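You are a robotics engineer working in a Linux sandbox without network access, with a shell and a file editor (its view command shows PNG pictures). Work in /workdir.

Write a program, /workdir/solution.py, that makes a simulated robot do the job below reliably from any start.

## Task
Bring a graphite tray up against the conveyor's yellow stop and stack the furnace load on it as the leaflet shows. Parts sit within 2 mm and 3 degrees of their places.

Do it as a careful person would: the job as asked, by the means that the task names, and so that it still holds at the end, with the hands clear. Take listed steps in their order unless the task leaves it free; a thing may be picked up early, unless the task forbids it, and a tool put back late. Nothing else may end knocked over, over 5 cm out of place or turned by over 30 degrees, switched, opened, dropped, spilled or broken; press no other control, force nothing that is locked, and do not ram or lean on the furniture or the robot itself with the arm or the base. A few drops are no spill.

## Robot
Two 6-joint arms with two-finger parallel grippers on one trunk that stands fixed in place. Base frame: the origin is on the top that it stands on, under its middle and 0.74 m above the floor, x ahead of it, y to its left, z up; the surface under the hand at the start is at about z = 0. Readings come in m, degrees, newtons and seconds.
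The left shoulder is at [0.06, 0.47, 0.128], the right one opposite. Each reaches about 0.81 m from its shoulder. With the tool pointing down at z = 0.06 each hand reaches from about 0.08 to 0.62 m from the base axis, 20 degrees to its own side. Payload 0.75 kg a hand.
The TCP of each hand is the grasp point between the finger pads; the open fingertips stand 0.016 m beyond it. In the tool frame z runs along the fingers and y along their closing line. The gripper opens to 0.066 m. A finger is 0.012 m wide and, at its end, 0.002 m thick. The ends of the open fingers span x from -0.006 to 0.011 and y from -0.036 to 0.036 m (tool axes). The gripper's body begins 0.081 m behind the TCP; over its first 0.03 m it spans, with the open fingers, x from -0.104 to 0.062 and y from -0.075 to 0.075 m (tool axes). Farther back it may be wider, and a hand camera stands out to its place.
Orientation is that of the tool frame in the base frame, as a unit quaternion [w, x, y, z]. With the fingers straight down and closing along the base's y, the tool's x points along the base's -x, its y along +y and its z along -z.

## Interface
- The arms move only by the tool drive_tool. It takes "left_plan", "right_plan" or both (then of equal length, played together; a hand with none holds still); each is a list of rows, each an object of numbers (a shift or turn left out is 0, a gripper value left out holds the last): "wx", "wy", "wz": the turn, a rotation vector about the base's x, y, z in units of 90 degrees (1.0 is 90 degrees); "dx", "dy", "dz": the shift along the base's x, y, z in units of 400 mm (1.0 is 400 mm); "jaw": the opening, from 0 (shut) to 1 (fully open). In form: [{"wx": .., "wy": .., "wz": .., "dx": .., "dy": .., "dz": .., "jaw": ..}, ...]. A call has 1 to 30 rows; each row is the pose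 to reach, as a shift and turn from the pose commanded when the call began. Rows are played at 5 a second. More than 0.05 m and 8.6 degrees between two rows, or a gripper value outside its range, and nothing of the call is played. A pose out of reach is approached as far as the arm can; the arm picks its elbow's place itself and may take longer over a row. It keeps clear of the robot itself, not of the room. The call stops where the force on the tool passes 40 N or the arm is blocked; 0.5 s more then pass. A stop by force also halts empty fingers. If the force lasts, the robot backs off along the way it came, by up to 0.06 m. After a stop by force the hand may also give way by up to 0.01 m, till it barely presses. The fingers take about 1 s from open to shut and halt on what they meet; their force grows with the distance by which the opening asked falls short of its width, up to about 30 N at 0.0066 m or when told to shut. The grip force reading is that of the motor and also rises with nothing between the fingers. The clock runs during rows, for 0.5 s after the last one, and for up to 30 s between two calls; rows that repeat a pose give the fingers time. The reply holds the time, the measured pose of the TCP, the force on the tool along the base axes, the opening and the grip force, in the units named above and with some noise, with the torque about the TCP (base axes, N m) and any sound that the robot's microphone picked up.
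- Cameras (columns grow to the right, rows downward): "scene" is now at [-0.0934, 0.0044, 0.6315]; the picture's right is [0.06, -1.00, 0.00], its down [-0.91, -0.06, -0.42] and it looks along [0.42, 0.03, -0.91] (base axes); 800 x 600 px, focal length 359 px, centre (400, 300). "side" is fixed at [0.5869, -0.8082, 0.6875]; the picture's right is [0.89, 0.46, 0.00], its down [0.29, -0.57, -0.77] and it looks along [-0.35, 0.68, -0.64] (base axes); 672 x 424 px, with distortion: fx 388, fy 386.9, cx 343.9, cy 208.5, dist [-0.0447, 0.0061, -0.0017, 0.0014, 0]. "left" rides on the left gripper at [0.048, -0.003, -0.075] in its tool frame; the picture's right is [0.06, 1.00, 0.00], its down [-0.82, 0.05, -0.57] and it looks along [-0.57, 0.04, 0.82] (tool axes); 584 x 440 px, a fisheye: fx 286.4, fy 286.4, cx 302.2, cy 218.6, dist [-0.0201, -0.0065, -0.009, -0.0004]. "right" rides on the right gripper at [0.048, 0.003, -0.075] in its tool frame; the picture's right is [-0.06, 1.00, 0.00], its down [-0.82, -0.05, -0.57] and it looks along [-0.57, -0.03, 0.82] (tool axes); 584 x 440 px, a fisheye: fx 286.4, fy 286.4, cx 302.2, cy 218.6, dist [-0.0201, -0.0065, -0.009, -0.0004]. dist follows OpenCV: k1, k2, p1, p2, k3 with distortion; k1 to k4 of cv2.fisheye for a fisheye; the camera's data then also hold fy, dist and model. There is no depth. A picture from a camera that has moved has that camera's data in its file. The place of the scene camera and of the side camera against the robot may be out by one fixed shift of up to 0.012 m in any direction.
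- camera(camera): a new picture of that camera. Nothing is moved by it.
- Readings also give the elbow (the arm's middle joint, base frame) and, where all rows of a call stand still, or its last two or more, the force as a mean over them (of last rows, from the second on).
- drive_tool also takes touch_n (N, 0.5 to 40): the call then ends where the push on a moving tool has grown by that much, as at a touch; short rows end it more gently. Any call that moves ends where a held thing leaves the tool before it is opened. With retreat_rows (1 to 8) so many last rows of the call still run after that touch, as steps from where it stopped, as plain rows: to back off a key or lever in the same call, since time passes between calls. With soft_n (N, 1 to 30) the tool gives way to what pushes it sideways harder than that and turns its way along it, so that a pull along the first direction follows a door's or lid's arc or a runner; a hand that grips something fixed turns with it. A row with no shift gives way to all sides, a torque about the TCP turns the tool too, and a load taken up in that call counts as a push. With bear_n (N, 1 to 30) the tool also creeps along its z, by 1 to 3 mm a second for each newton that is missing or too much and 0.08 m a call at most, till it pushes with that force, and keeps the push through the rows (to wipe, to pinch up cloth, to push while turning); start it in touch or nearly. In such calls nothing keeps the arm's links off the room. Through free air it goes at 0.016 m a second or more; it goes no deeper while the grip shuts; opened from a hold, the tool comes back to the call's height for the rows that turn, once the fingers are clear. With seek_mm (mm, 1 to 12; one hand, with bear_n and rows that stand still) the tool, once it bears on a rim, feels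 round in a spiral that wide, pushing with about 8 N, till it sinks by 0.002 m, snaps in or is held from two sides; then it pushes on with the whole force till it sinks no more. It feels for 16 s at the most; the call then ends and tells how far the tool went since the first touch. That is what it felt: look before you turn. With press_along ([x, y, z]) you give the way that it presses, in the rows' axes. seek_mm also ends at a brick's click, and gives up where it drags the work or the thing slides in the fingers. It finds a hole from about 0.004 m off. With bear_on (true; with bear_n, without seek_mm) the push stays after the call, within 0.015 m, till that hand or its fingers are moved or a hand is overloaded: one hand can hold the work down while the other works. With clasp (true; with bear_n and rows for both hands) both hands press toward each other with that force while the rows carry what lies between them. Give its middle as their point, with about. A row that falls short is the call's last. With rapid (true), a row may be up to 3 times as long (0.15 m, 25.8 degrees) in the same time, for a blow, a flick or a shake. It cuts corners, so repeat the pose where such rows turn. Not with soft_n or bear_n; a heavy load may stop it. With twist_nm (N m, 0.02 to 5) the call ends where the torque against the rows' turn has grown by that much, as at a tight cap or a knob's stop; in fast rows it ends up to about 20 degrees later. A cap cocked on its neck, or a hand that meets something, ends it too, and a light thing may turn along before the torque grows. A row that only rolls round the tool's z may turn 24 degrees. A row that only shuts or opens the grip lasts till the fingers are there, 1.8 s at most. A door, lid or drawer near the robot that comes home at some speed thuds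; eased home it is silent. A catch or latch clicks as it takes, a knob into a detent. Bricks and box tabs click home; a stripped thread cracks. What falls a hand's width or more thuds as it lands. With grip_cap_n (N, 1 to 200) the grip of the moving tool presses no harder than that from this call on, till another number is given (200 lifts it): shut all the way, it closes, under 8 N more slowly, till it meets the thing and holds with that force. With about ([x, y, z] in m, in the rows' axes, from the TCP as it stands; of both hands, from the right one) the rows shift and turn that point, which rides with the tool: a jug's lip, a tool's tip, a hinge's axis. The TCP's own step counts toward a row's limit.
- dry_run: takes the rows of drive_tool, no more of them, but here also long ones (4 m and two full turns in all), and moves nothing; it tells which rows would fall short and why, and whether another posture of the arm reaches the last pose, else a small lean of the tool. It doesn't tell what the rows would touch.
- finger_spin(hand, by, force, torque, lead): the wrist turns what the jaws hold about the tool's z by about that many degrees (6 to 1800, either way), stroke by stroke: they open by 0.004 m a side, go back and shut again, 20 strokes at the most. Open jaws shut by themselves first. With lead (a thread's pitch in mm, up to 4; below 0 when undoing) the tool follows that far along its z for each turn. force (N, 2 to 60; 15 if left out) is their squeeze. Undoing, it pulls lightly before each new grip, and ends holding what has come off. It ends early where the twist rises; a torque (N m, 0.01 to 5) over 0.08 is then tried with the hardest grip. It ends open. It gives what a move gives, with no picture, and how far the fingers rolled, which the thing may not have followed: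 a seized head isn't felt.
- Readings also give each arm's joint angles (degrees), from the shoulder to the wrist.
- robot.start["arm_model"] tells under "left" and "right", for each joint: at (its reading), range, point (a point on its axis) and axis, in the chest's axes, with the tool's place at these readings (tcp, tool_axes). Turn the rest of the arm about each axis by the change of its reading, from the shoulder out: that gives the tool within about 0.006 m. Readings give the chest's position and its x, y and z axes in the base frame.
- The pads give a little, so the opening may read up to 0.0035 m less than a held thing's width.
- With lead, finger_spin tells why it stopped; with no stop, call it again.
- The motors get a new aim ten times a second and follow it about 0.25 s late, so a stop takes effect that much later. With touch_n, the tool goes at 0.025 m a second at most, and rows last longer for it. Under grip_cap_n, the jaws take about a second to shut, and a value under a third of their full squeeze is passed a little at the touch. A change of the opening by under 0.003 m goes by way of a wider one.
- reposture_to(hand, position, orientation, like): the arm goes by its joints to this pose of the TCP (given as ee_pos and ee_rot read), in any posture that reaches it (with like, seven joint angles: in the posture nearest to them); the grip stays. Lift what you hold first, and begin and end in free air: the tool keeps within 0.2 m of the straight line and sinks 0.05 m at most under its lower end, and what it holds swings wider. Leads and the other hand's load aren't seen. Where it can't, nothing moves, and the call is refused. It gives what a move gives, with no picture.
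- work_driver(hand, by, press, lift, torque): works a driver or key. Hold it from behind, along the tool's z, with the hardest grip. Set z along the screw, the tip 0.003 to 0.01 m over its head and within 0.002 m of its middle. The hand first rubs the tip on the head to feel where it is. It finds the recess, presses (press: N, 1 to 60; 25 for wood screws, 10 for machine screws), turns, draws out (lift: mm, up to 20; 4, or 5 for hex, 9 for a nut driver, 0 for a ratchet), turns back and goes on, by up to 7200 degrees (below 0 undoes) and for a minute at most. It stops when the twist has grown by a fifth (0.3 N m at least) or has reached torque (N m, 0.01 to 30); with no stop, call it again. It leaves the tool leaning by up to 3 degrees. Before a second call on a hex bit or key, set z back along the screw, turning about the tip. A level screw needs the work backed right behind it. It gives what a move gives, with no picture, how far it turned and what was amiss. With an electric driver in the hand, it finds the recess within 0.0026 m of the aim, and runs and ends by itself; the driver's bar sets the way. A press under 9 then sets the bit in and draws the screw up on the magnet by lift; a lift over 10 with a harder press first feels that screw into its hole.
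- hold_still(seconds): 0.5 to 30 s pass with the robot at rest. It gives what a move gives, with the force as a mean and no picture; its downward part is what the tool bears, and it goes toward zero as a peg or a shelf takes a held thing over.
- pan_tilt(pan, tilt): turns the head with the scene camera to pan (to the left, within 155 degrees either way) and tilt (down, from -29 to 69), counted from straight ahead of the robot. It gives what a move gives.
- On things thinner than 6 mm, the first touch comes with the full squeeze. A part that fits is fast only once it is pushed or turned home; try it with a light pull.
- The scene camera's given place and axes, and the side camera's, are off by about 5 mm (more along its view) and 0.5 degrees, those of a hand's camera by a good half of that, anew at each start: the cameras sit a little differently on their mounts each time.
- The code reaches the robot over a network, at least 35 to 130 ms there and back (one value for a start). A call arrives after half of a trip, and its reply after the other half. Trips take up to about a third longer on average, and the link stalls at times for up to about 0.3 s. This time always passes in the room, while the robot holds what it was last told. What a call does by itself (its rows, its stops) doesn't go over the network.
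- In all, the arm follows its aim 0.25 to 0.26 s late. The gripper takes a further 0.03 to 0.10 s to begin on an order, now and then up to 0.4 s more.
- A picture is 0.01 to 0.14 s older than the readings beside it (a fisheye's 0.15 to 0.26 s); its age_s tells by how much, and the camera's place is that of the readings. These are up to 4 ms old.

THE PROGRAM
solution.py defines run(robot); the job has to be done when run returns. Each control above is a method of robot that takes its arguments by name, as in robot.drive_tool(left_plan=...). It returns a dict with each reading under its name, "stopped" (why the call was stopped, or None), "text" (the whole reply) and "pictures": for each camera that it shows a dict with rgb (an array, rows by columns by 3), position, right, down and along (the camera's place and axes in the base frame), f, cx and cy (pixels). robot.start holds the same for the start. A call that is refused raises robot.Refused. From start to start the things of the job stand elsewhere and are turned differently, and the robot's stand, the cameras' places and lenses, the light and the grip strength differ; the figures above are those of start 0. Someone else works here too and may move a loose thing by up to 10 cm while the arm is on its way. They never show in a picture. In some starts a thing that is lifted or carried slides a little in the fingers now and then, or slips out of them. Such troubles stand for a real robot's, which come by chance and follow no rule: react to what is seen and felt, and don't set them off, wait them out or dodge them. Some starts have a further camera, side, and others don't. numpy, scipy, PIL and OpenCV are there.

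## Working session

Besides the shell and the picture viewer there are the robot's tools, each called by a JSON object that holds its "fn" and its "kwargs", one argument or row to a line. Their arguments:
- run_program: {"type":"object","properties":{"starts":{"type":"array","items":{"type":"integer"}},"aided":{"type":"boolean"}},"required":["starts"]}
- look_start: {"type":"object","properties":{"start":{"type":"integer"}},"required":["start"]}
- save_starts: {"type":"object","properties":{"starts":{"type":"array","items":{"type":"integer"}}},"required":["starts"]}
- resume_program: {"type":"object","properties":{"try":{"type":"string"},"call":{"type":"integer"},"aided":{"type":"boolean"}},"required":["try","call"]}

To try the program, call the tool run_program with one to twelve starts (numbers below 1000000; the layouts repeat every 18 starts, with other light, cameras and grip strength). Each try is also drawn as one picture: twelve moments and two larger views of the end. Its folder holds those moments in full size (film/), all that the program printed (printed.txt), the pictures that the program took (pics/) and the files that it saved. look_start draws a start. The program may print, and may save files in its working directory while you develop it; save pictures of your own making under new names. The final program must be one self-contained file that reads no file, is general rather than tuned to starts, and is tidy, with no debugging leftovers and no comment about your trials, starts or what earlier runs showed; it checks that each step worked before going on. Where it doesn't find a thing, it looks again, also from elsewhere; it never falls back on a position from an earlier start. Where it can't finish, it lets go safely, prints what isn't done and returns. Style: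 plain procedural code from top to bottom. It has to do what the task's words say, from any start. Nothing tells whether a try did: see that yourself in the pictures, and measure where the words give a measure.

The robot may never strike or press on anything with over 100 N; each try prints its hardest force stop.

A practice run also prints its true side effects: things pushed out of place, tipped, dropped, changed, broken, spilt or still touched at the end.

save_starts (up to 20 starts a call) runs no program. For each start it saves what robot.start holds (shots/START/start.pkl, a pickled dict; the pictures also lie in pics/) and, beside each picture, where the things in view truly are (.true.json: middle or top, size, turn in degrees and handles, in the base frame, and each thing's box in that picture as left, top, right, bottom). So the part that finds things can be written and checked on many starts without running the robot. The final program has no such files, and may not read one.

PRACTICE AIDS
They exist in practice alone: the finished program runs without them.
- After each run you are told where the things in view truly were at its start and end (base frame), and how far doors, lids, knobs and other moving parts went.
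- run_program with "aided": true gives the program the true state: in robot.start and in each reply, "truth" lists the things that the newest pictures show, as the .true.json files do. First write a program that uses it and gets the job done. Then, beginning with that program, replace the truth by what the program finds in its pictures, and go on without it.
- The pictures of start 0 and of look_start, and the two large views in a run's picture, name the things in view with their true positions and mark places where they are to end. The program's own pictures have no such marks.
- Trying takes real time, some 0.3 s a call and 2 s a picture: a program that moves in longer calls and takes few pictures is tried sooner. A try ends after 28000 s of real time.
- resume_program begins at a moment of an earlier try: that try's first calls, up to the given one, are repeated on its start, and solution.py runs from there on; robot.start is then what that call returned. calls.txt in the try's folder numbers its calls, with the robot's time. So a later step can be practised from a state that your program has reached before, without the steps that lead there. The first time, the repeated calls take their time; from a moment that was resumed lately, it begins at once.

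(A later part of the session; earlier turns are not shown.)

```bash
cd /workdir; cat src/a_base.py src/b_arm.py
```

```text
"""Brings a graphite tray up against the conveyor's stop and stacks the furnace load on it.

The load, as the leaflet shows it: six rings in the tray's pockets, four posts in its corner
seats, the second tray on the posts, and six bushes in that tray's pockets.

Both arms are calibrated against the conveyor from their own pictures. Things are located by
fitting models of their edges to those pictures, and every grip and path is checked against a
model of the room. Lengths are in metres and angles in radians; a pose is a 4 x 4 matrix.
"""
from itertools import product
from types import SimpleNamespace as Record

import cv2
import numpy as np
from numpy.linalg import inv, norm
from scipy.spatial import ConvexHull
from scipy.spatial.transform import Rotation

MM = 0.001
DEG = np.pi / 180

# The conveyor. Origin: on the table under the middle of the stop's inner face; y along the belt.
BELT_TOP, BELT_END = 46 * MM, 637 * MM
RAIL_IN, RAIL_OUT, RAIL_TOP, RAIL_START = 88.7 * MM, 105.8 * MM, 55.3 * MM, -29.4 * MM
STOP_HALF, STOP_BACK, STOP_TOP = 88.1 * MM, -23.7 * MM, 67.4 * MM

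# A tray. Origin: the middle of its top face; y along its length.
TRAY_X, TRAY_Y, TRAY_THICK = 85 * MM, 122.5 * MM, 7 * MM
HANDLE_X, HANDLE_Y, HANDLE_TOP = 6.6 * MM, 34.5 * MM, 19.2 * MM
POCKETS = [(x * MM, y * MM) for y in (58, 0, -58) for x in (48, -48)]
SEATS = [(x * MM, y * MM) for y in (104, -104) for x in (66, -66)]
POCKET_RADIUS, SEAT_RADIUS, HOLE_RADIUS, RECESS = 15.75 * MM, 10.6 * MM, 5.7 * MM, 3 * MM

# The parts. Origin: the middle of the bottom face. `steps` are (radius, bottom, top); `rims` and
# `bore` are the (radius, height) at which the rounded edges show; `tips` is the height of the
# fingertips in a grip, and `width` the size that they grip. Between the fingers, blur makes a part
# look nearer by `looms`. It rights itself from a lean of `rights`; a fallen one rests at one of
# the leans `falls` and is gripped at the height `waist`.
SHAPES = {
    "ring": Record(count=6, steps=MM * np.array([(15, 0, 14)]), tips=6.7 * MM, width=30 * MM,
                   looms=1.4 * MM, rights=41 * DEG, falls=[90 * DEG], waist=7 * MM,
                   rims=MM * np.array([(14.83, 1.2), (14.75, 12.85)]), bore=MM * np.array([(9.1, 0.5), (9, 13.5)])),
    "post": Record(count=4, steps=MM * np.array([(10, 0, 33), (5, 33, 40)]), tips=19 * MM, width=20 * MM,
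                   looms=0.5 * MM, rights=21 * DEG, falls=[90 * DEG], waist=20 * MM,
                   rims=MM * np.array([(9.9, 0.3), (9.96, 32.7), (4.9, 33.2), (4.85, 37.7), (2.3, 39.8)]), bore=[]),
    "bush": Record(count=6, steps=MM * np.array([(15, 0, 5), (10, 5, 22)]), tips=10.5 * MM, width=20 * MM,
                   looms=0.9 * MM, rights=41 * DEG, falls=[106 * DEG, 180 * DEG], waist=15 * MM,
                   rims=MM * np.array([(14.85, 1.2), (14.8, 4.2), (10.1, 5.3), (9.63, 21)]), bore=MM * np.array([(6, 0.5), (6, 21.5)])),
}
TALLEST_PART, PIN, STOREY, STACK_TOP = 41 * MM, 7 * MM, 37 * MM, 115 * MM

# The leaflet, a card that leans back. Origin: the middle of its bottom edge; y along that edge.
CARD_HALF, CARD_TOP, CARD_LEAN = 210 * MM, 262 * MM, 0.55

# The hand and the arm. Joints: swing, shoulder, elbow, forearm roll, wrist pitch, tool roll.
FULL_OPENING, TIP_X, TIP_Z = 66 * MM, 2 * MM, 16 * MM
JOINT_AXES = (2, 1, 1, 0, 1, 0)
JOINT_LOW = DEG * np.array([-150, -178, 18, -120, 15, -168])
JOINT_HIGH = DEG * np.array([150, -11, 163, 120, 121, 168])
JOINT_SLACK = DEG * np.array([0.2, 0.55, 0.35, 0.15, 0.2, 0.15])
JOINT_PLAY = DEG * np.array([0.1, 0.1, 0.1, 0.3, 0.3, 0.3])
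JOINT_LEAD = DEG * np.array([1.0, 1.4, 1.8, 1.5, 1.8, 1.5])
TILTS = DEG * np.arange(-20, 31, 5)
HOVER = 50 * MM

# The bench stands in a corner: no part of an arm goes farther ahead or to the left than this.
LIMIT_AHEAD, LIMIT_LEFT = 0.72, 0.585

GREY, YELLOW, GREEN, BLUE, UNSEEN = range(5)
MOST_SETBACKS = 25
RANDOM = np.random.default_rng(0)


class Setback(Exception):
    """A step that did not work out."""


# ---------------------------------------------------------------- poses and solids

def frame(position=(0, 0, 0), turn=(0, 0, 0)):
    """The pose (or poses) with this position and rotation vector."""
    position, turn = np.broadcast_arrays(np.asarray(position, float), np.asarray(turn, float))
    pose = np.zeros(position.shape[:-1] + (4, 4))
    pose[..., :3, :3] = Rotation.from_rotvec(turn.reshape(-1, 3).copy()).as_matrix().reshape(turn.shape + (3,))
    pose[..., :3, 3] = position
    pose[..., 3, 3] = 1
    return pose


def twist(six):
    return frame(six[..., :3], six[..., 3:])


def planar(three):
    return twist(three @ np.eye(6)[[0, 1, 5]])


def spin(axis, angle):
    return frame(turn=np.multiply.outer(angle, np.eye(3)[axis]))


def turn_of(pose):
    return Rotation.from_matrix(pose[..., :3, :3]).as_rotvec()


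def lean_of(pose):
    return np.arccos(np.clip(pose[2, 2], -1, 1))


def carry(pose, points):
    """The points, given in the pose's own frame, in its parent frame."""
    points = np.asarray(points, float)
    if points.ndim == 1:
        return pose[..., :3, :3] @ points + pose[..., :3, 3]
    return points @ np.swapaxes(pose[..., :3, :3], -1, -2) + pose[..., None, :3, 3]


def raised(pose, height):
    return frame((0, 0, height)) @ pose


def box(x0, x1, y0, y1, z0, z1):
    """A solid is a list of planes, each with its outward normal."""
    return np.array([[-1, 0, 0, x0], [1, 0, 0, -x1], [0, -1, 0, y0], [0, 1, 0, -y1], [0, 0, -1, z0], [0, 0, 1, -z1]], float)


def drum(radius, z0, z1, sides=12):
    a = np.arange(sides) * 2 * np.pi / sides
    return np.vstack([np.c_[np.cos(a), np.sin(a), 0 * a, 0 * a - radius], [0, 0, -1, z0], [0, 0, 1, -z1]])


def hull(points):
    return np.unique(np.round(ConvexHull(points).equations, 7), axis=0)


def placed(pose, solids):
    back = inv(pose)
    return [solid @ back for solid in solids]


def distance(points, solids):
    """A lower bound on each point's distance from the nearest solid; negative inside."""
    flat = np.asarray(points, np.float32).reshape(-1, 3).T
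    least = np.full(flat.shape[1], 1, np.float32)
    for solid in solids:
        solid = solid.astype(np.float32)
        least = np.minimum(least, (solid[:, :3] @ flat + solid[:, 3:]).max(0))
    return least.reshape(np.shape(points)[:-1])


def cast(eye, rays, solids, grow=0.0):
    """For each ray from the eye: how many of its lengths to the first solid, and which that is."""
    depth, which = np.full(len(rays), np.inf), np.full(len(rays), -1)
    for index, solid in enumerate(solids):
        height = (solid[:, :3] @ eye + solid[:, 3] - grow)[:, None]
        rate = solid[:, :3] @ rays.T + 1e-15
        meets = -height / rate
        enter = np.where(rate < 0, meets, 0).max(0)
        first = (enter < np.where(rate > 0, meets, np.inf).min(0)) & (enter < depth)
        depth[first], which[first] = enter[first], index
    return depth, which


def hidden(eye, points, solids, grow=0.0):
    return cast(eye, points - eye, solids, grow)[0] < 1


def grid(*axes):
    return np.stack(np.meshgrid(*axes, indexing="ij"), -1).reshape(-1, len(axes)).astype(float)


def hoop(radius, z, count):
    a = np.arange(count) * 2 * np.pi / count
    return np.c_[radius * np.cos(a), radius * np.sin(a), 0 * a + z]


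# ---------------------------------------------------------------- models of the things

def line(a, b, count):
    """An edge is a list of short pieces: start, end, whether it is a dark line, and its weight."""
    points = np.linspace(a, b, count + 1)
    return np.c_[points[:-1], points[1:], np.zeros(count), np.ones(count)]


def circle(centre, radius, count=40, dark=False):
    points = hoop(radius / np.cos(np.pi / count), 0, count) + centre
    return np.c_[points, np.roll(points, -1, 0), np.full(count, dark), np.ones(count)]


def rectangle(x0, x1, y0, y1, z, counts):
    corners = [(x0, y0, z), (x1, y0, z), (x1, y1, z), (x0, y1, z)]
    return np.vstack([line(corners[i], corners[(i + 1) % 4], counts[i % 2]) for i in range(4)])


def middles(edges):
    return (edges[:, :3] + edges[:, 3:6]) / 2


def weighted(edges, weight):
    return np.c_[edges[:, :7], edges[:, 7] * weight]


def facing(edges, eye):
    """For an anticlockwise outline: the sine of the angle at which its outer wall is seen."""
    outward, view = np.cross(edges[:, 3:6] - edges[:, :3], (0, 0, 1)), eye - middles(edges)
    return (outward * view).sum(1) / norm(outward, axis=1) / norm(view, axis=1)


def wall_angle(edges, eye, height):
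    """The angle that the outer wall of this height takes up at the eye."""
    return facing(edges, eye) * height / norm(eye - middles(edges), axis=1)


def conveyor_edges(eye, trays_at=()):
    """The stop's foot shows only while no tray lies near it."""
    foot = line((TRAY_X, 0, BELT_TOP), (-TRAY_X, 0, BELT_TOP), 50)
    return np.vstack([rectangle(-RAIL_OUT, -RAIL_IN, RAIL_START, BELT_END, RAIL_TOP, (4, 150)),
                      rectangle(RAIL_IN, RAIL_OUT, RAIL_START, BELT_END, RAIL_TOP, (4, 150)),
                      rectangle(-STOP_HALF, STOP_HALF, STOP_BACK, 0, STOP_TOP, (50, 6)),
                      weighted(foot, (facing(foot, eye) > 0.05) * all(y > TRAY_Y + 12 * MM for y in trays_at))])


def conveyor_solids():
    """The stop, the two rails, the belt and the motor."""
    return [box(-STOP_HALF, STOP_HALF, STOP_BACK, 0, 0, STOP_TOP),
            box(-RAIL_OUT, -RAIL_IN, RAIL_START, BELT_END, 0, RAIL_TOP),
            box(RAIL_IN, RAIL_OUT, RAIL_START, BELT_END, 0, RAIL_TOP),
            box(-RAIL_IN, RAIL_IN, 0, BELT_END, 0, BELT_TOP),
            box(RAIL_OUT, 0.16, 0.45, BELT_END, 0, 0.06)]


def tray_edges(eye, aloft=False):
    """A wall too thin to be resolved shows as one dark line, a thicker one as two edges. The long
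    sides count only when the tray is aloft, for on the belt they run too near the rails."""
    thin, edges = 0.6 * DEG, []
    for (x, y), radius in [(xy, POCKET_RADIUS) for xy in POCKETS] + [(xy, SEAT_RADIUS) for xy in SEATS]:
        middle = circle((x, y, -RECESS / 2), radius, dark=True)
        wall = -wall_angle(middle, eye, RECESS) / thin
        edges += [weighted(middle, (wall > 0.1) & (wall < 1)),
                  weighted(circle((x, y, 0), radius), (wall >= 1) + 0.3 * (wall < -0.1)),
                  weighted(circle((x, y, -RECESS), radius), wall >= 1)]
    for x, y in SEATS:
        if norm(eye[:2] - (x, y)) < eye[2]:
            top = circle((x, y, -RECESS), HOLE_RADIUS, 24)
            edges += [weighted(top, facing(top, eye) > 0.15),
                      weighted(circle((x, y, -TRAY_THICK), HOLE_RADIUS, 24), facing(top, eye) < -0.2)]
    top, foot = (rectangle(-TRAY_X, TRAY_X, -TRAY_Y, TRAY_Y, z, (54, 70)) for z in (0, -TRAY_THICK))
    wall, counts = wall_angle(top, eye, TRAY_THICK) / thin, aloft | (np.abs(middles(top)[:, 0]) < 0.08)
    edges += [weighted(top, counts & ((wall < 0) | (wall > 1))), weighted(foot, counts & (wall > 1))]
    top, foot = (rectangle(-HANDLE_X, HANDLE_X, -HANDLE_Y, HANDLE_Y, z, (4, 20)) for z in (HANDLE_TOP, 0))
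    seen = facing(top, eye)
    return np.vstack(edges + [weighted(top, (seen > 0.1) + 0.3 * (seen < 0)), weighted(foot, seen > 0.1)])


def tray_solids():
    return [box(-TRAY_X, TRAY_X, -TRAY_Y, TRAY_Y, -TRAY_THICK, -RECESS),
            box(-HANDLE_X, HANDLE_X, -HANDLE_Y, HANDLE_Y, 0, HANDLE_TOP)]


def part_edges(kind, eye):
    """The rims and the outline of a part's walls, as far as the part itself does not hide them."""
    shape = SHAPES[kind]
    edges = [circle((0, 0, z), radius, int(radius / 0.35 / MM)) for radius, z in [*shape.rims, *shape.bore]]
    if kind == "post":
        edges[3] = weighted(edges[3], facing(edges[3], eye) < -0.15)
    for low, high in zip(shape.rims, shape.rims[1:]):
        if high[1] - low[1] > 4 * MM and norm(eye[:2]) > low[0]:
            for side in (-1, 1):
                a = np.arctan2(eye[1], eye[0]) + side * np.arccos(low[0] / norm(eye[:2]))
                edges.append(line(*[(r * np.cos(a), r * np.sin(a), z) for r, z in (low, high)], int((high[1] - low[1]) / 2 / MM)))
    edges = np.vstack(edges)
    toward = eye - middles(edges)
    way = middles(edges)[:, None] + (toward / norm(toward, axis=1, keepdims=True))[:, None] * np.arange(1, 45)[:, None] * MM
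    radius = np.hypot(way[..., 0], way[..., 1])
    within = radius < np.interp(way[..., 2], *shape.rims.T[::-1], 0, 0) - 0.25 * MM
    hollow = radius < shape.bore[0, 0] + 0.25 * MM if len(shape.bore) else False
    return edges[(edges[:, 7] > 0) & ~(within > hollow).any(1)]


def part_solids(kind):
    return [drum(*step) for step in SHAPES[kind].steps]


def card_solid():
    card = hull([(x, y, z) for x, z in ((0, 0), (CARD_LEAN * CARD_TOP, CARD_TOP), (0.2, 0)) for y in (-CARD_HALF, CARD_HALF)])
    return card - (0, 0, 0, 5 * MM)


def finger_corners(opening, side, back):
    """The four corners of a finger's section, this far back from its tip."""
    front, rear = 5.8 * MM + 0.19 * back, -2.4 * MM - 0.36 * back
    inner, outer = opening / 2 + 0.1 * back, opening / 2 + 2 * MM + 0.43 * back
    return np.array([(x, side * y, TIP_Z - back) for x in (front, rear) for y in (inner, outer)])


def knuckle_corners(opening, side):
    outline = ((-28, -55), (-24, -40), (18, -38), (25, -41), (28, -49), (25, -57), (17, -80), (-20, -85))
    return np.array([(x * MM, side * (opening / 2 + y * MM), z * MM) for x, z in outline for y in (6, 28)])


def finger_edges(opening):
    edges = []
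    for side in (-1, 1):
        tip, root = finger_corners(opening, side, 0), finger_corners(opening, side, 25 * MM)
        edges += [line(tip[0], tip[2], 8), line(tip[1], root[1], 16), line(tip[2], root[2], 16)]
    return np.vstack(edges)


def finger_solids(opening):
    fingers = [np.vstack([finger_corners(opening, side, back) for back in (0, 56 * MM)]) for side in (-1, 1)]
    knuckles = [knuckle_corners(opening, side) for side in (-1, 1)]
    return [hull(points) for points in fingers + knuckles] + [box(-0.104, 0.02, -0.075, 0.075, -0.12, -0.075)]


def hand_points(opening):
    """Points all over the fingers, the camera, the gripper's body and the wrist."""
    fingers = [finger_corners(opening, side, back) for side in (-1, 1) for back in np.arange(0, 56, 5) * MM]
    knuckles = [knuckle_corners(opening, side) for side in (-1, 1)]
    camera = grid((0.033, 0.064), (-0.016, 0.016), (-0.09, -0.062))
    under = grid(np.linspace(-0.104, 0.062, 11), np.linspace(-0.075, 0.075, 10), [-0.081])
    upper = grid((-0.11, -0.02, 0.062), (-0.075, 0, 0.075), [-0.14])
    return np.vstack(fingers + knuckles + [camera, under, upper, hoop(0.05, -0.19, 8), hoop(0.05, -0.24, 8)])


def thing_points(kind):
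    if kind == "tray":
        return middles(rectangle(-TRAY_X, TRAY_X, -TRAY_Y, TRAY_Y, -TRAY_THICK, (12, 16)))
    return np.vstack([hoop(radius, z, 12) for radius, bottom, top in SHAPES[kind].steps for z in (bottom, top)])


def half_way(kind):
    return np.array([0, 0, SHAPES[kind].steps[-1, 2] / 2])


def centre_of(part):
    return carry(part.pose, half_way(part.kind))


def fallen(part):
    return lean_of(part.pose) > 25 * DEG


def resting(kind, heading, lean):
    """A part's pose with its middle above the origin and its lowest point level with it."""
    pose = spin(2, heading) @ spin(1, lean) @ frame(-half_way(kind))
    return raised(pose, -carry(pose, thing_points(kind))[:, 2].min())


def thing_solids(thing):
    return placed(thing.pose, tray_solids() if thing.kind == "tray" else part_solids(thing.kind))


def room_solids(w):
    """What stands fixed: the conveyor, the leaflet, the walls, and the robot's own mast and feet."""
    return placed(w.conveyor, conveyor_solids()) + placed(w.card, [card_solid()]) + w.fixtures


def along_belt(w, pose):
    return carry(inv(w.conveyor), pose[:3, 3])[1]


def load_of(w, tray):
    return [part for part in w.parts if part.place and part.place.tray is tray]


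def obstacles(w, *but):
    things = [thing for thing in w.trays + w.parts if not thing.held and not any(thing is other for other in but)]
    return room_solids(w) + [solid for thing in things for solid in thing_solids(thing)] + w.reserved


# ---------------------------------------------------------------- the arms

def read_pose(reading, name):
    w, x, y, z = reading[name + "_ee_rot"]
    return frame(reading[name + "_ee_pos"], Rotation.from_quat([x, y, z, w]).as_rotvec())


def camera_pose(data):
    axes = Rotation.from_matrix(np.array([data["right"], data["down"], data["along"]], float).T)
    return frame(data["position"], axes.as_rotvec())


def new_arm(start, name, index):
    """`offsets`, `base` and `mount` are what calibration finds; `aim` is the pose last commanded."""
    model = start["arm_model"][name]
    shoulder, elbow, wrist, tcp = np.array([model["point"][i] for i in (1, 3, 5)] + [model["tcp"]])
    arm = Record(name=name, index=index, shoulder=shoulder + start["chest position"],
                 links=(0, norm(elbow - shoulder), norm(wrist - elbow), 0, norm(tcp - wrist), 0),
                 offsets=np.zeros(6), base=np.eye(4), slack=np.zeros(6), bias=np.zeros(6),
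                 aim=read_pose(start, name), adrift=True, parked=False, holds=None, grip=None, grasp=None,
                 stance=None, righting=False, unloaded=None, fingers_found=False, pictured_at=np.zeros(6), unexplained=np.eye(4))
    arm.mount = inv(arm.aim) @ camera_pose(start["pictures"][name])
    take_reading(arm, start)
    arm.came_from = arm.joints
    return arm


def chain(arm, joints):
    """The frames of the six joints and of the tool, on the arm as it is drawn."""
    pose, frames = frame(arm.shoulder), []
    for i, axis in enumerate(JOINT_AXES):
        frames.append(pose @ spin(axis, joints[..., i]))
        pose = frames[-1] @ frame((arm.links[i], 0, 0))
    return frames + [pose @ spin(1, 90 * DEG)]


def unchain(arm, pose):
    """The joint angles for a pose of the drawn arm; the elbow comes out straight if it is too far."""
    _, upper, fore, _, hand, _ = arm.links
    x, y, z = np.moveaxis(carry(pose, (0, 0, -hand)) - arm.shoulder, -1, 0)
    bend = np.arccos(np.clip((x * x + y * y + z * z - upper ** 2 - fore ** 2) / (2 * upper * fore), -1, 1))
    swing = np.arctan2(y, x)
    pitch = -np.arctan2(z, np.hypot(x, y)) - np.arctan2(fore * np.sin(bend), upper + fore * np.cos(bend))
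    rest = spin(1, -pitch - bend) @ spin(2, -swing) @ pose @ spin(1, -90 * DEG)
    return np.stack([swing, pitch, bend, np.arctan2(rest[..., 1, 0], -rest[..., 2, 0]),
                     np.arccos(np.clip(rest[..., 0, 0], -1, 1)), np.arctan2(rest[..., 0, 1], rest[..., 0, 2])], -1)


def tool_at(arm, joints=None):
    """Where the tool truly is at these joint readings (by default the present ones)."""
    return arm.base @ chain(arm, (arm.joints if joints is None else joints) + arm.offsets)[-1]


def joints_for(arm, pose):
    return unchain(arm, inv(arm.base) @ pose) - arm.offsets


def elbow_clear(arm, joints):
    """Whether the back of the elbow, which sticks out behind a folded arm, stays off the wall."""
    corners = carry(chain(arm, joints)[1], grid([0.294], (-0.045, 0.045), [0.089]))
    return corners[..., 1].max(-1) < LIMIT_LEFT


def strain(arm, joints):
    """A cost for an awkward posture; infinite for one that the arm cannot take."""
    cost = np.maximum(0, 45 * DEG - joints[..., 2]) / (8 * DEG) + np.abs(joints[..., 5]) / (70 * DEG)
    return np.where(((joints > JOINT_LOW) & (joints < JOINT_HIGH)).all(-1) & elbow_clear(arm, joints), cost, np.inf)


def pointing(heading, tilt, roll=0.0):
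    """The tool pointing down with its camera behind it, tilted toward the heading and rolled."""
    return spin(2, heading) @ spin(1, np.pi - tilt) @ spin(0, roll)


def heading_to(arm, point):
    return np.arctan2(point[1] - arm.shoulder[1], point[0] - arm.shoulder[0])


def take_reading(arm, reading):
    arm.reading = reading
    arm.joints = unchain(arm, read_pose(reading, arm.name))
    arm.opening = reading[arm.name + "_grip_width"]
    if arm.holds:
        arm.holds.pose = tool_at(arm) @ arm.grip


def drive(w, arm, path, opening=None):
    """Plays rows of joint angles. Each joint is led by its friction's slack in the way that it turns."""
    commands, last = [], arm.joints if len(path) == 1 else path[0]
    for joints in path:
        arm.slack = np.where(np.abs(joints - last) > 1e-5, np.sign(joints - last) * JOINT_SLACK, arm.slack)
        commands.append(joints + arm.slack + arm.bias)
        last = joints
    command(w, arm, chain(arm, np.array(commands))[-1], opening)


def command(w, arm, poses, opening=None):
    """Sends poses of the drawn arm, in calls that keep to the limits."""
    steps, last = [], arm.aim
    for pose in poses:
        shift, turn = pose[:3, 3] - last[:3, 3], turn_of(pose @ inv(last))
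        count = int(max(norm(shift) / 0.048, norm(turn) / (8.3 * DEG))) + 1
        steps += [frame(last[:3, 3] + share * shift, share * turn) @ frame(turn=turn_of(last))
                  for share in np.arange(1, count + 1) / count]
        last = pose
    while steps:
        rows, start = [], arm.aim
        while steps and len(rows) < 30 and norm(turn_of(arm.aim @ inv(start))) < 160 * DEG:
            arm.aim = steps.pop(0)
            values = np.r_[(arm.aim[:3, 3] - start[:3, 3]) / 0.4, turn_of(arm.aim @ inv(start)) / (90 * DEG)]
            rows.append(dict(zip(("dx", "dy", "dz", "wx", "wy", "wz"), values.tolist())))
            if opening is not None:
                rows[-1]["jaw"] = float(min(1, opening / FULL_OPENING))
        take_reading(arm, w.robot.drive_tool(**{arm.name + "_plan": rows}))
        arm.parked = False
        if arm.reading["stopped"]:
            arm.aim, arm.adrift = read_pose(arm.reading, arm.name), True
            raise Setback(f"the {arm.name} arm was stopped ({arm.reading['stopped']})")
        if has_slipped(arm):
            raise Setback(f"the {arm.holds.kind} has slipped out of the {arm.name} hand")


def has_slipped(arm):
    return arm.holds is not None and arm.opening < 8 * MM


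def set_jaws(w, arm, opening):
    command(w, arm, [arm.aim], opening)


def relax(w, arm):
    """Takes the push off whatever the hand bears on, without moving it."""
    arm.slack = np.zeros(6)
    command(w, arm, chain(arm, (arm.joints + arm.bias)[None])[-1])


def take_up_aim(w, arm):
    """Commands an absolute pose in free air, so that later shifts start from a known one."""
    arm.aim = read_pose(arm.reading, arm.name)
    x, y, z, real = Rotation.from_matrix(arm.aim[:3, :3]).as_quat().tolist()
    try:
        take_reading(arm, w.robot.reposture_to(hand=arm.name, position=arm.aim[:3, 3].tolist(), orientation=[real, x, y, z],
                                               like=[float(a) for a in arm.reading[arm.name + "_joint angles"]]))
    except w.robot.Refused:
        pass
    arm.adrift = False


def eased(count):
    share = np.arange(count + 1) / count
    return (share - np.sin(2 * np.pi * share) / (4 * np.pi))[:, None]


def sweep(arm, start, goal):
    """Rows that turn all joints evenly from start to goal."""
    poses = tool_at(arm, np.linspace(start, goal, 6))
    length = norm(np.diff(poses[:, :3, 3], axis=0), axis=1).sum()
    turn = norm(turn_of(poses[1:] @ inv(poses[:-1])), axis=1).sum()
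    return start + eased(int(max(length / 0.026, turn / (5.3 * DEG))) + 2) * (goal - start)


def straight(arm, start, goal, stride=8 * MM):
    """Rows that take the tool along a straight line between two poses."""
    move = inv(start) @ goal
    share = eased(int(max(norm(move[:3, 3]) / stride, norm(turn_of(move)) / (4 * DEG))) + 2)
    return joints_for(arm, start @ frame(share * move[:3, 3], share * turn_of(move)))


def moving_points(arm, opening):
    held = [carry(arm.grip, thing_points(arm.holds.kind))] if arm.holds else []
    return np.vstack([hand_points(opening)] + held)


def clearance(poses, points, solids):
    return distance(carry(poses, points), solids).min(-1)


def loose_parts_layer():
    """Keeps the hands above the height at which parts may stand unseen."""
    return box(-1, 1, -1, 1, -1, TALLEST_PART)


def lifted_to(arm, joints, height, radius):
    """The joint angles with the tool at least this high and, if given, this far from the shoulder."""
    pose = tool_at(arm, joints)
    out = np.r_[pose[:2, 3] - arm.shoulder[:2], 0]
    shift = (0, 0, max(0, height - pose[2, 3])) + out * ((radius or norm(out)) / norm(out) - 1)
    return np.clip(joints_for(arm, frame(shift) @ pose), JOINT_LOW, JOINT_HIGH)


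def find_way(w, arm, start, goal, opening):
    """The lowest way between two sets of joint angles that keeps clear of everything, or else the
    best there is; and by how much it falls short of the room wanted."""
    points, solids = moving_points(arm, opening), obstacles(w) + [loose_parts_layer()]
    ends = tool_at(arm, np.array([start, goal]))
    room_at_ends = clearance(ends, points, solids)
    least, way = np.inf, None
    for radius, height in product((None, 0.42, 0.32, 0.26), (0, 0.085, 0.11, 0.135, 0.16, 0.2, 0.25)):
        stations = [start, lifted_to(arm, start, height, radius), lifted_to(arm, goal, height, radius), goal]
        path = np.vstack([sweep(arm, a, b)[1:] for a, b in zip(stations, stations[1:]) if np.abs(a - b).max() > 1e-4] + [goal])
        poses = tool_at(arm, np.vstack([path, (path[1:] + path[:-1]) / 2]))
        from_ends = norm(poses[:, None, :3, 3] - ends[:, :3, 3], axis=2)
        wanted = np.minimum(15 * MM, (room_at_ends - 2 * MM + 0.15 * from_ends).min(1))
        lack = (wanted - clearance(poses, points, solids)).max() + (not elbow_clear(arm, path).all())
        if lack < least:
            least, way = lack, path
        if lack <= 0:
            break
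    return way, least


def parking(arm):
    return joints_for(arm, frame((arm.shoulder[0] + 0.28, arm.shoulder[1], 0.22)) @ pointing(0.0, 0.0))


def route(w, arm, goal, opening):
    """Like find_way, but by way of the arm's last or its parking place where that is clearer."""
    best = find_way(w, arm, arm.joints, goal, opening)
    for via in (arm.came_from, parking(arm)):
        if best[1] > 2 * MM:
            (first, a), (second, b) = find_way(w, arm, arm.joints, via, opening), find_way(w, arm, via, goal, opening)
            best = min(best, (np.vstack([first, second]), max(a, b) + MM), key=lambda way: way[1])
    return best


def travel(w, arm, goal, opening=None):
    if arm.adrift and tool_at(arm)[2, 3] > 0.1 and not arm.holds:
        take_up_aim(w, arm)
    way, lack = route(w, arm, goal, max(arm.opening, opening or 0))
    if lack > 10 * MM:
        raise Setback(f"the {arm.name} arm has no clear way")
    arm.came_from = arm.joints
    drive(w, arm, np.vstack([arm.joints, way]), opening)


def park(w, arm):
    """Draws the arm back over its own side of the table."""
    travel(w, arm, parking(arm), None if arm.holds else FULL_OPENING)
    arm.parked = True


def go(w, arm, goal, opening=None):
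    """Travels once the other arm is out of the way."""
    other = w.arms[1 - arm.index]
    if not other.parked:
        park(w, other)
    travel(w, arm, goal, opening)


def lead_in(arm, goal, onward):
    """Joint offsets from which to come in, so that every joint is still turning as it arrives and
    stops where its friction always leaves it, while the tool hardly swerves. If the tool is to move
    on from there, each joint comes in the way that it will go on turning."""
    pose = tool_at(arm, goal)
    rates = (tool_at(arm, goal + 1e-4 * np.eye(6))[:, :3, 3] - pose[:3, 3]) / 1e-4
    natural = goal - joints_for(arm, frame(5 * MM * np.asarray(onward)) @ pose)
    leads = np.array(list(product((-1, 1), [0], *[(-1, 1)] * 4))) * JOINT_LEAD
    leads[:, 1] = np.clip((14 * MM - leads @ rates[:, 2]) / rates[1, 2], -3.5 * DEG, -JOINT_LEAD[1])
    shift = leads @ rates
    swerve = norm(shift[:, :2], axis=1) / np.maximum(shift[:, 2], 1e-4)
    against = (np.sign(leads) != np.sign(natural)) @ np.abs(natural) / (0.5 * DEG)
    return leads[np.argmin(swerve + against)], rates[1]


def learn_bias(arm, goal, share):
    arm.bias = np.clip(arm.bias + share * (goal - arm.joints), -4 * DEG, 4 * DEG)


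def settle(w, arm, goal, tolerance, tries, onward=(0, 0, 0)):
    """Brings the arm to these joint angles from just above, and learns its bias from each miss."""
    lead, fall = lead_in(arm, goal, onward)
    shares = np.array([1, 1, 0.7, 0.45, 0.27, 0.14, 0.06, 0.02, 0, 0])[:, None]
    for done in range(tries):
        drive(w, arm, np.vstack([arm.joints, goal + shares * lead]))
        miss = tool_at(arm)[:3, 3] - tool_at(arm, goal)[:3, 3]
        aside = norm(miss - fall * miss[2] / fall[2])
        learn_bias(arm, goal, 0.8 if aside > 2 * MM or abs(miss[2]) > 5 * MM else 1 / (done + 1.6))
        if aside < tolerance * (1 + done / 5) and abs(miss[2]) < 3.5 * MM:
            return


def shift_tool(w, arm, shift, stride=4 * MM):
    here = tool_at(arm)
    drive(w, arm, straight(arm, here, frame(shift) @ here, stride))


def dipped(arm, joints, depth):
    """The joint angles with the tool lowered by the shoulder alone."""
    return joints + np.eye(6)[1] * depth / norm(tool_at(arm, joints)[:2, 3] - arm.shoulder[:2])


def dip(w, arm, depth):
    """Lowers the hand by the shoulder alone, so that the other joints stay where they are."""
    start = unchain(arm, arm.aim)
    path = start + eased(int(abs(depth) / (3 * MM)) + 2)[1:] * (dipped(arm, start, depth) - start)
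    command(w, arm, chain(arm, np.vstack([path, path[-1]]))[-1])
```

```bash
cd /workdir; sed -n 1,360p src/c_see.py
```

```text
# ---------------------------------------------------------------- pictures

def project(pic, points):
    """The pixels of points in the camera's frame."""
    lens, (x, y, z) = pic.lens, np.moveaxis(points, -1, 0)
    if pic.fisheye:
        off = np.hypot(x, y) + 1e-12
        angle = np.minimum(np.arctan2(off, z), 1.3)
        scale = angle * np.polyval(np.r_[lens["dist"][::-1], 1], angle ** 2) / off
    else:
        scale = 1 / np.maximum(z, 1e-6)
    return np.stack([lens["f"] * x * scale + lens["cx"], lens.get("fy", lens["f"]) * y * scale + lens["cy"]], -1)


def rays(pic, pixels):
    """The directions of pixels in the camera's frame."""
    lens = pic.lens
    flat = (np.asarray(pixels, float) - (lens["cx"], lens["cy"])) / (lens["f"], lens.get("fy", lens["f"]))
    off = norm(flat, axis=-1, keepdims=True) + 1e-12
    angle = off if pic.fisheye else np.arctan(off)
    for _ in range(5 * pic.fisheye):
        angle = off / np.polyval(np.r_[lens["dist"][::-1], 1], np.minimum(angle, 1.3) ** 2)
    return np.concatenate([flat / off * np.sin(angle), np.cos(angle)], -1)


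def look_up(image, pixels, outside):
    column, row = np.moveaxis(np.round(pixels).astype(int), -1, 0)
    inside = (column >= 0) & (column < image.shape[1]) & (row >= 0) & (row < image.shape[0])
    return np.where(inside, image[row * inside, column * inside], outside)


def pixels_of(pic, points):
    return project(pic, carry(inv(pic.pose), points))


def spread_out(pic, flags):
    """Turns a flag for each of pic.rays into one for each pixel."""
    return flags.reshape(len(pic.rgb) // 4, -1).repeat(4, 0).repeat(4, 1)


def covered(pic, pose, solids, grow):
    """The pixels in which these solids show, from a camera at this pose."""
    return spread_out(pic, cast(pose[:3, 3], pic.rays @ pose[:3, :3].T, solids, grow)[1] >= 0)


def develop(data, arm=None):
    """A picture with its camera's pose, a softened copy, and a colour class for each pixel."""
    pic = Record(rgb=np.asarray(data["rgb"]), lens=data, fisheye=data.get("model") == "fisheye", arm=arm, pose=camera_pose(data))
    rows, columns = pic.rgb.shape[:2]
    pic.rays = rays(pic, grid(np.arange(rows // 4), np.arange(columns // 4))[:, ::-1] * 4 + 1.5)
    pic.soft = cv2.GaussianBlur(pic.rgb.astype(np.float32), (0, 0), 0.6)
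    red, green, blue = np.moveaxis(cv2.GaussianBlur(pic.soft, (0, 0), 0.8), -1, 0)
    total = red + green + blue + 30
    greenness = (green - np.maximum(red, blue)) / total
    pic.classes = np.select([greenness > 0.04, (np.minimum(red, green) - blue) / total > 0.12,
                             ((blue - red) / total > 0.11) & (greenness < 0.02)], [GREEN, YELLOW, BLUE], GREY).astype(np.uint8)
    pic.inside = np.zeros((rows, columns), bool)
    pic.inside[5:-5, 5:-5] = True
    if arm:
        pic.joints, pic.opening = arm.joints, arm.opening
        pic.pose = tool_at(arm) @ arm.mount
        pic.inside &= np.hypot(*np.meshgrid(np.arange(columns) - data["cx"], np.arange(rows) - data["cy"])) < 279
        pic.classes[covered(pic, arm.mount, finger_solids(arm.opening), 3.5 * MM)] = UNSEEN
    pic.classes[~pic.inside] = UNSEEN
    return pic


def search(score, spread, rounds=8):
    """The best-scoring vector, sought by repeated sampling from a shrinking cloud."""
    best = np.zeros(len(spread))
    for _ in range(rounds):
        trials = RANDOM.multivariate_normal(best, spread, 200)
        elite = trials[np.argsort(-score(trials))[:20]]
        best, spread = elite.mean(0), 0.7 * np.cov(elite.T) + 0.3 * spread
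    return best


def edge_peaks(pic, pixels, normals, dark, reach):
    """The four strongest edges (or dark lines) across each pixel: their offsets and strengths."""
    offsets = np.arange(-reach - 2, reach + 2.1, 0.5)
    profile = 0
    for along in (-1.2, 0, 1.2):
        spots = ((pixels + along * normals[:, ::-1] * (1, -1))[:, None] + offsets[:, None] * normals[:, None]).astype(np.float32)
        profile = profile + cv2.remap(pic.soft, spots[..., 0], spots[..., 1], cv2.INTER_CUBIC, borderMode=cv2.BORDER_REPLICATE) / 3
    light = profile.mean(2)
    jump = np.sqrt(((profile[:, 5:-3] - profile[:, 3:-5]) ** 2).mean(2))
    dent = 0.7 * np.minimum(light[:, 8:], light[:, :-8]) + 0.3 * np.maximum(light[:, 8:], light[:, :-8]) - light[:, 4:-4]
    response = np.where(dark[:, None], dent, jump)
    before, here, after = response[:, :-2], response[:, 1:-1], response[:, 2:]
    where = offsets[5:-5] + 0.25 * (before - after) / np.minimum(before - 2 * here + after, -1e-6)
    height = np.where((here > before) & (here >= after) & (here > 0), here, 0)
    best = np.argsort(-height, 1)[:, :4]
    height = np.take_along_axis(height, best, 1)
    return np.take_along_axis(where, best, 1), height ** 2 / (height ** 2 + 9) * np.sqrt(height / (height[:, :1] + 1e-6))


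def track(pic, bodies, poses_at, state, spread, scales):
    """Fits edge models to the picture. `poses_at(state)` puts each body in the camera's frame, the
    state is held to zero by `spread`, and edges are matched ever more narrowly by `scales` (pixels).
    Gives the state, the picture's information on it, and each body's matched and shown edge length."""
    def pixels_at(state, points):
        return project(pic, np.vstack([carry(pose, p) for pose, p in zip(poses_at(state), points)]))

    def across(state):
        return ((pixels_at(state, points) - pixels) * normals).sum(1)

    edges, points = np.vstack(bodies), [middles(body) for body in bodies]
    if not len(edges):
        return state, np.zeros_like(spread), np.zeros(len(bodies)), np.zeros(len(bodies))
    pixels = pixels_at(state, points)
    run = pixels_at(state, [body[:, 3:6] for body in bodies]) - pixels_at(state, [body[:, :3] for body in bodies])
    length = norm(run, axis=1) + 1e-9
    normals = run[:, ::-1] * (1, -1) / length[:, None]
    shown = edges[:, 7] * np.minimum(1, length / 3) * look_up(pic.inside, pixels, False)
    offsets, strengths = edge_peaks(pic, pixels, normals, edges[:, 6] > 0, max(3, round(2.2 * scales[0])))
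    slope = np.stack([across(state + nudge) / 1e-6 for nudge in 1e-6 * np.eye(len(state))], 1)
    prior = inv(spread)
    for scale in np.repeat(scales, 3):
        misses = offsets - across(state)[:, None]
        votes = strengths * np.exp(-0.5 * (misses / scale) ** 2)
        total = votes.sum(1)
        weight = shown * total / (total + 0.15) / max(0.6 * scale, 0.6) ** 2
        information = slope.T @ (slope * weight[:, None])
        pull = slope.T @ (weight * (votes * misses).sum(1) / (total + 1e-9))
        state = state + np.linalg.solve(information + prior, pull - prior @ state)
    matched = shown * (strengths * np.exp(-0.5 * (offsets - across(state)[:, None]) ** 2)).max(1)
    owner = np.repeat(np.arange(len(bodies)), [len(body) for body in bodies])
    return state, information, np.bincount(owner, matched, len(bodies)), np.bincount(owner, shown, len(bodies))


def in_sight(pic, camera, pose, edges, solids, farthest=0.42):
    """Those edges of a body that the camera can see past the fingers and the solids."""
    points = carry(pose, middles(edges))
    local = carry(inv(camera), points)
    keep = (edges[:, 7] > 0) & (norm(local, axis=1) < farthest) & (look_up(pic.classes, project(pic, local), UNSEEN) != UNSEEN)
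    keep[keep] = ~hidden(camera[:3, 3], points[keep], solids, -0.3 * MM)
    return edges[keep]


def tray_in_sight(w, pic, camera, tray, pose, solids):
    """The edges of a tray at this pose that the camera sees past the solids and out of the stop's
    shadow. Parts on it stand for their pockets, but count for less, as they have play in them."""
    eye, parts = carry(inv(pose), camera[:3, 3]), load_of(w, tray)
    edges, screens = tray_edges(eye, pose[2, 3] > RAIL_TOP + 8 * MM), tray_solids()
    if along_belt(w, pose) < TRAY_Y + 3 * MM and pose[2, 3] < STOP_TOP:
        edges = edges[middles(edges)[:, 1] > MM - TRAY_Y]
    for part in parts:
        edges = edges[norm(middles(edges)[:, :2] - part.place.seat[:2, 3], axis=1) > POCKET_RADIUS + MM]
        screens += placed(part.place.seat, part_solids(part.kind))
    bodies = [edges[~hidden(eye, middles(edges), screens, -0.3 * MM)]]
    for part in parts:
        at = part.place.seat[:3, 3]
        edges = part_edges(part.kind, eye - at) + np.r_[at, at, 0, 0]
        bodies.append(weighted(edges[(edges[:, 2] > 0) & ~hidden(eye, middles(edges), screens, -1.4 * MM)], 0.25))
    return in_sight(pic, camera, pose, np.vstack(bodies), solids, 0.33)


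# ---------------------------------------------------------------- calibration against the conveyor
# One covariance, w.doubt, covers both arms (joint offsets, camera mount and base: 18 numbers each),
# both trays (6 each) and the conveyor's place on the table (3).

def arm_doubt():
    return np.r_[DEG * np.array([1.5, 0.5, 0.5, 4, 2.5, 4]), MM * np.array([2.5, 2.5, 4]), [0.4 * DEG] * 3,
                 MM * np.array([4, 4, 3]), DEG * np.array([0.3, 0.3, 0.3])]


def renew_doubt(w, first, sigmas):
    rows = slice(first, first + len(sigmas))
    w.doubt[rows, :] = w.doubt[:, rows] = 0
    w.doubt[rows, rows] = np.diag(np.square(sigmas))


def doubt_tray(w, tray, shift, turn, lift=0.05 * MM, lean=0.02 * DEG):
    renew_doubt(w, 36 + 6 * tray.index, [shift, shift, lift, lean, lean, turn])


def camera_link(w, arm, joints):
    """How the camera, its mount and the two trays move against the conveyor with each calibrated number."""
    link, first = np.zeros((24, 51)), 18 * arm.index
    frames = [arm.base @ f for f in chain(arm, joints + arm.offsets)]
    camera = frames[-1] @ arm.mount
    axes = [(f[:3, axis], f[:3, 3]) for f, axis in zip(frames, JOINT_AXES)] + [(axis, arm.shoulder) for axis in np.eye(3)]
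    axes.append((-w.conveyor[:3, 2], w.conveyor[:3, 3]))
    for column, (axis, point) in zip([first + i for i in (0, 1, 2, 3, 4, 5, 15, 16, 17)] + [50], axes):
        link[:6, column] = np.r_[np.cross(axis, camera[:3, 3] - point) @ camera[:3, :3], axis @ camera[:3, :3]]
    link[:3, first + 12:first + 15] = camera[:3, :3].T
    link[:6, first + 6:first + 12] = link[6:12, first + 6:first + 12] = np.eye(6)
    link[12:, 36:48] = np.eye(12)
    link[:3, 48:50] = -camera[:3, :3].T @ w.conveyor[:3, :2]
    return link


def put_tray(w, tray, pose):
    """Notes a tray's pose, and with it those of the parts on it."""
    tray.pose = pose
    for part in load_of(w, tray):
        part.pose = pose @ part.place.seat


def correct(w, change):
    for arm, part in zip(w.arms, change[:36].reshape(2, 18)):
        arm.offsets = arm.offsets + part[:6]
        arm.mount = arm.mount @ twist(part[6:12])
        arm.base = frame(arm.shoulder) @ twist(part[12:]) @ frame(-arm.shoulder) @ arm.base
    shift = w.conveyor @ planar(change[48:]) @ inv(w.conveyor)
    w.conveyor = shift @ w.conveyor
    for tray in w.trays:
        put_tray(w, tray, shift @ tray.pose @ twist(change[36 + 6 * tray.index:][:6]))


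def align_colours(w, pic, camera, spread):
    """A rough correction of the camera's pose that lays the conveyor's colours over the picture's."""
    across, along = np.linspace(-0.08, 0.08, 14), np.arange(-0.1, BELT_END, 0.012)
    marks = [(grid(across, (-0.021, -0.012, -0.003), [STOP_TOP]), (-2, 3, -2, -2, 0)),
             (grid(across, (STOP_BACK, 0), (0.052, 0.061)), (-2, 3, -2, -2, 0)),
             (grid(across, (-0.035, -0.05, -0.075, -0.11), [0]), (0, -3, -2, 1, 0)),
             (grid(across, (0.008, 0.02, 0.04, 0.07), [BELT_TOP]), (0.5, -3, 1, -2, 0)),
             (grid((-0.103, -0.092, 0.092, 0.103), along[6:], [RAIL_TOP]), (1, -2, -1, -1, 0.4)),
             (grid((-0.085, -0.05, 0.05, 0.085), along[9:], [BELT_TOP]), (0.6, -2, 1, -1, 0.4)),
             (grid((-0.15, -0.125, -0.11, 0.11, 0.125, 0.15), along, [0]), (-0.5, -2, -1, 1, 0.4))]
    points = carry(w.conveyor, np.vstack([points for points, _ in marks]))
    agreement = np.vstack([np.tile(scores, (len(points), 1)) for points, scores in marks])
    keep = (norm(points - camera[:3, 3], axis=1) < 0.45) & ~hidden(camera[:3, 3], points, placed(w.conveyor, conveyor_solids()), -MM)
    points, agreement, firmness = points[keep], agreement[keep], inv(spread)
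    return search(lambda trials: agreement[np.arange(len(points)), look_up(
        pic.classes, project(pic, carry(inv(camera @ twist(trials)), points)), UNSEEN)].sum(1)
        - 3 * ((trials @ firmness) * trials).sum(1), spread, 10)


def fit_scene(w, pic):
    """Fits the conveyor, the trays and the fingers to a hand's picture and refines the calibration.
    A further picture from the same posture starts where the last one ended, and tells about the trays
    alone. Leaves in pic.trays the pose of each tray that was found, as the calibrated arm would reach it."""
    arm, other = pic.arm, w.arms[1 - pic.arm.index]
    repeated = np.abs(pic.joints - arm.pictured_at).max() < 0.2 * DEG
    pic.pose, link = tool_at(arm, pic.joints) @ arm.mount, camera_link(w, arm, pic.joints)
    camera = pic.pose @ arm.unexplained if repeated else pic.pose
    noise = np.repeat([0.35 * MM, 0.1 * DEG, 0.2 * MM, 0.1 * DEG] + [0.1 * MM, 0.04 * DEG] * 2, 3)
    play = link[:, 18 * arm.index:][:, :6] * JOINT_PLAY
    spread = link @ w.doubt @ link.T + play @ play.T + np.diag(noise ** 2)
    fingers = finger_edges(pic.opening)[:None if arm.fingers_found and not arm.holds else 0]
    trays_at = [along_belt(w, tray.pose) for tray in w.trays]
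    lost = np.trace(spread[3:6, 3:6]) > (1.3 * DEG) ** 2
    pic.conveyor, pic.trays, pic.fitted = pic.pose @ inv(camera) @ w.conveyor, {}, False

    def screens(*but):
        held = [holder.holds for holder in w.arms if holder.holds and not any(holder.holds is thing for thing in but)]
        return obstacles(w, *but) + placed(tool_at(other), finger_solids(other.opening)) + sum(map(thing_solids, held), [])

    def poses_at(state):
        back = inv(camera @ twist(state[:6]))
        return ([back @ w.conveyor, inv(arm.mount @ twist(state[6:12]))]
                + [back @ tray.pose @ twist(state[12 + 6 * tray.index:][:6]) for tray in trays])

    sure = np.diag(spread)[np.arange(24) % 6 < 3].max() < (1.5 * MM) ** 2
    for tries in range(6 if lost else 1 + sure):
        trays, state = list(w.trays), np.zeros(24)
        if lost:
            state = spread[:, :6] @ np.linalg.solve(spread[:6, :6], align_colours(w, pic, camera, 1.5 * spread[:6, :6]))
        for scales in ([6, 4, 2.5], [3, 2, 1.3], [1.3, 0.9])[int(sure and not tries):]:
            here = camera @ twist(state[:6])
            poses = [here @ pose for pose in poses_at(state)]
            bodies = [in_sight(pic, here, poses[0], conveyor_edges(carry(inv(poses[0]), here[:3, 3]), trays_at), screens()), fingers]
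            bodies += [tray_in_sight(w, pic, here, tray, pose, screens(tray, *load_of(w, tray))) for tray, pose in zip(trays, poses[2:])]
            state, information, matched, shown = track(pic, bodies, poses_at, state, spread, scales)
            if scales[0] == 3:
                trays = [tray for tray, m, s in zip(trays, matched[2:], shown[2:]) if s > 20 and m > 0.35 * s]
        pic.matched, pic.shown = matched, shown
        share = (matched.sum() - matched[1]) / (shown.sum() - shown[1] + 1e-9)
        needed = 0.8 if lost else 0.5 if share > 0.75 else 0.7
        pic.fitted = shown.sum() - shown[1] > 60 and share > 0.55 and matched[0] >= needed * shown[0] - 10
        if pic.fitted:
            break
    else:
        return
    gain = w.doubt @ link.T
    conveyor, _, *seen = poses_at(state)
    learns = np.full(51, not repeated)
    learns[36:48] = True
    correct(w, learns * (gain @ np.linalg.solve(spread, state)))
    w.doubt -= (learns[:, None] | learns) * (gain @ np.linalg.solve(np.eye(24) + information @ spread, information) @ gain.T)
    w.doubt = (w.doubt + w.doubt.T) / 2
    pic.pose = tool_at(arm, pic.joints) @ arm.mount
    pic.conveyor = pic.pose @ conveyor
    arm.pictured_at, arm.unexplained = pic.joints, inv(pic.pose) @ w.conveyor @ inv(conveyor)
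    pic.trays = {tray.index: pic.pose @ pose for tray, pose, m, s in zip(trays, seen, matched[2:], shown[2:]) if s > 30 and m > 0.58 * s}


def tray_in(w, pic, tray):
    """The tray's pose for the picture's arm: as the picture shows it, or else as it was last known."""
    return pic.trays.get(tray.index, pic.conveyor @ inv(w.conveyor) @ tray.pose)


def photo(w, arm):
    pic = develop(w.robot.camera(camera=arm.name)["pictures"][arm.name], arm)
    carriers = [other for other in w.arms if other.holds and other.holds.kind == "tray"]
    for other in carriers:
        doubt_tray(w, other.holds, 3 * MM, DEG, 2 * MM, 1.5 * DEG)
    fit_scene(w, pic)
    for other in carriers:
        if other.holds.index in pic.trays:
            other.grip = inv(tool_at(other)) @ pic.trays[other.holds.index]
    for other in w.arms:
        take_reading(other, other.reading)
    return pic


def view_of(w, arm, point, span, turn=0.0, tilt=-15 * DEG):
    """Joint angles from which the hand's camera sees the point, as near as can be to this distance,
    this turn away from the arm's own heading and this tilt; and the cost of that view."""
    options = grid(DEG * np.arange(-150, 151, 15), DEG * np.arange(-30, 46, 7.5), span + np.array([-0.04, 0, 0.04, 0.09]))
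    sight = np.array([TIP_X, 0, TIP_Z]) - arm.mount[:3, 3]
    poses = frame(point) @ pointing(heading_to(arm, point) + options[:, 0], options[:, 1])
    poses = poses @ frame(-arm.mount[:3, 3] - options[:, 2:] * sight / norm(sight))
    joints = joints_for(arm, poses)
    costs = 0.3 * strain(arm, joints) + np.abs(options - (turn, tilt, span)) @ (1 / (45 * DEG), 1 / (15 * DEG), 1 / 0.04)
    solids, points = obstacles(w) + [loose_parts_layer()], hand_points(FULL_OPENING)
    around, screens = hoop(14 * MM, 0, 6) + point, room_solids(w)
    around = around[distance(around, screens) > 0]
    best, found = np.inf, None
    for i in np.argsort(costs):
        if costs[i] >= best:
            break
        cost = costs[i] + 1.5 * hidden((poses[i] @ arm.mount)[:3, 3], around, screens).sum()
        if cost < best and clearance(poses[i], points, solids) > 22 * MM and clearance(poses[i], points, w.fixtures) > 35 * MM:
            best, found = cost, joints[i]
    return best, found


def look_at(w, arms, point, span, turn=0.0, tilt=-15 * DEG):
    """A picture of the point by whichever of these arms has the better view, or None."""
    views = [view_of(w, arm, point, span, turn, tilt) + (arm,) for arm in arms]
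    for _, joints, arm in sorted(views, key=lambda view: view[0] + 1.5 * view[2].parked):
        if joints is not None and route(w, arm, joints, FULL_OPENING)[1] < 4 * MM:
            go(w, arm, joints, FULL_OPENING)
            return photo(w, arm)
    return None


def sight_conveyor(pic):
    """The conveyor's rough pose: a yellow bar of the stop's size with green belt on one side."""
    cell = 4 * MM
    spots = grid(np.arange(-0.1, 0.8, cell), np.arange(-0.7, 0.7, cell), [STOP_TOP - 0.01])
    classes = look_up(pic.classes, pixels_of(pic, spots), UNSEEN)
    count, blobs = cv2.connectedComponents((classes == YELLOW).reshape(round(0.9 / cell), -1).astype(np.uint8))
    across = np.linspace(-0.08, 0.08, 9)
    marks = [(YELLOW, grid(across, (-0.02, -0.012, -0.004), [STOP_TOP])), (YELLOW, grid(across, (STOP_BACK, 0), [0.058])),
             (GREEN, grid(across, (0.02, 0.03, 0.04), [BELT_TOP])),
             (GREY, grid((-0.097, 0.097), np.arange(0, 0.5, 0.02), [RAIL_TOP])),
             (BLUE, grid((-0.15, 0.15), np.arange(-0.05, 0.45, 0.02), [0]))]

    def agreement(poses):
        return sum((look_up(pic.classes, pixels_of(pic, carry(poses, points)), UNSEEN) == colour).mean(-1) for colour, points in marks)

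    best, found = 3.0, None
    for blob in range(1, count):
        cells = spots[blobs.ravel() == blob, :2]
        if 100 < len(cells) < 2500:
            along = np.linalg.eigh(np.cov(cells.T))[1][:, 1]
            for side in (0, np.pi):
```

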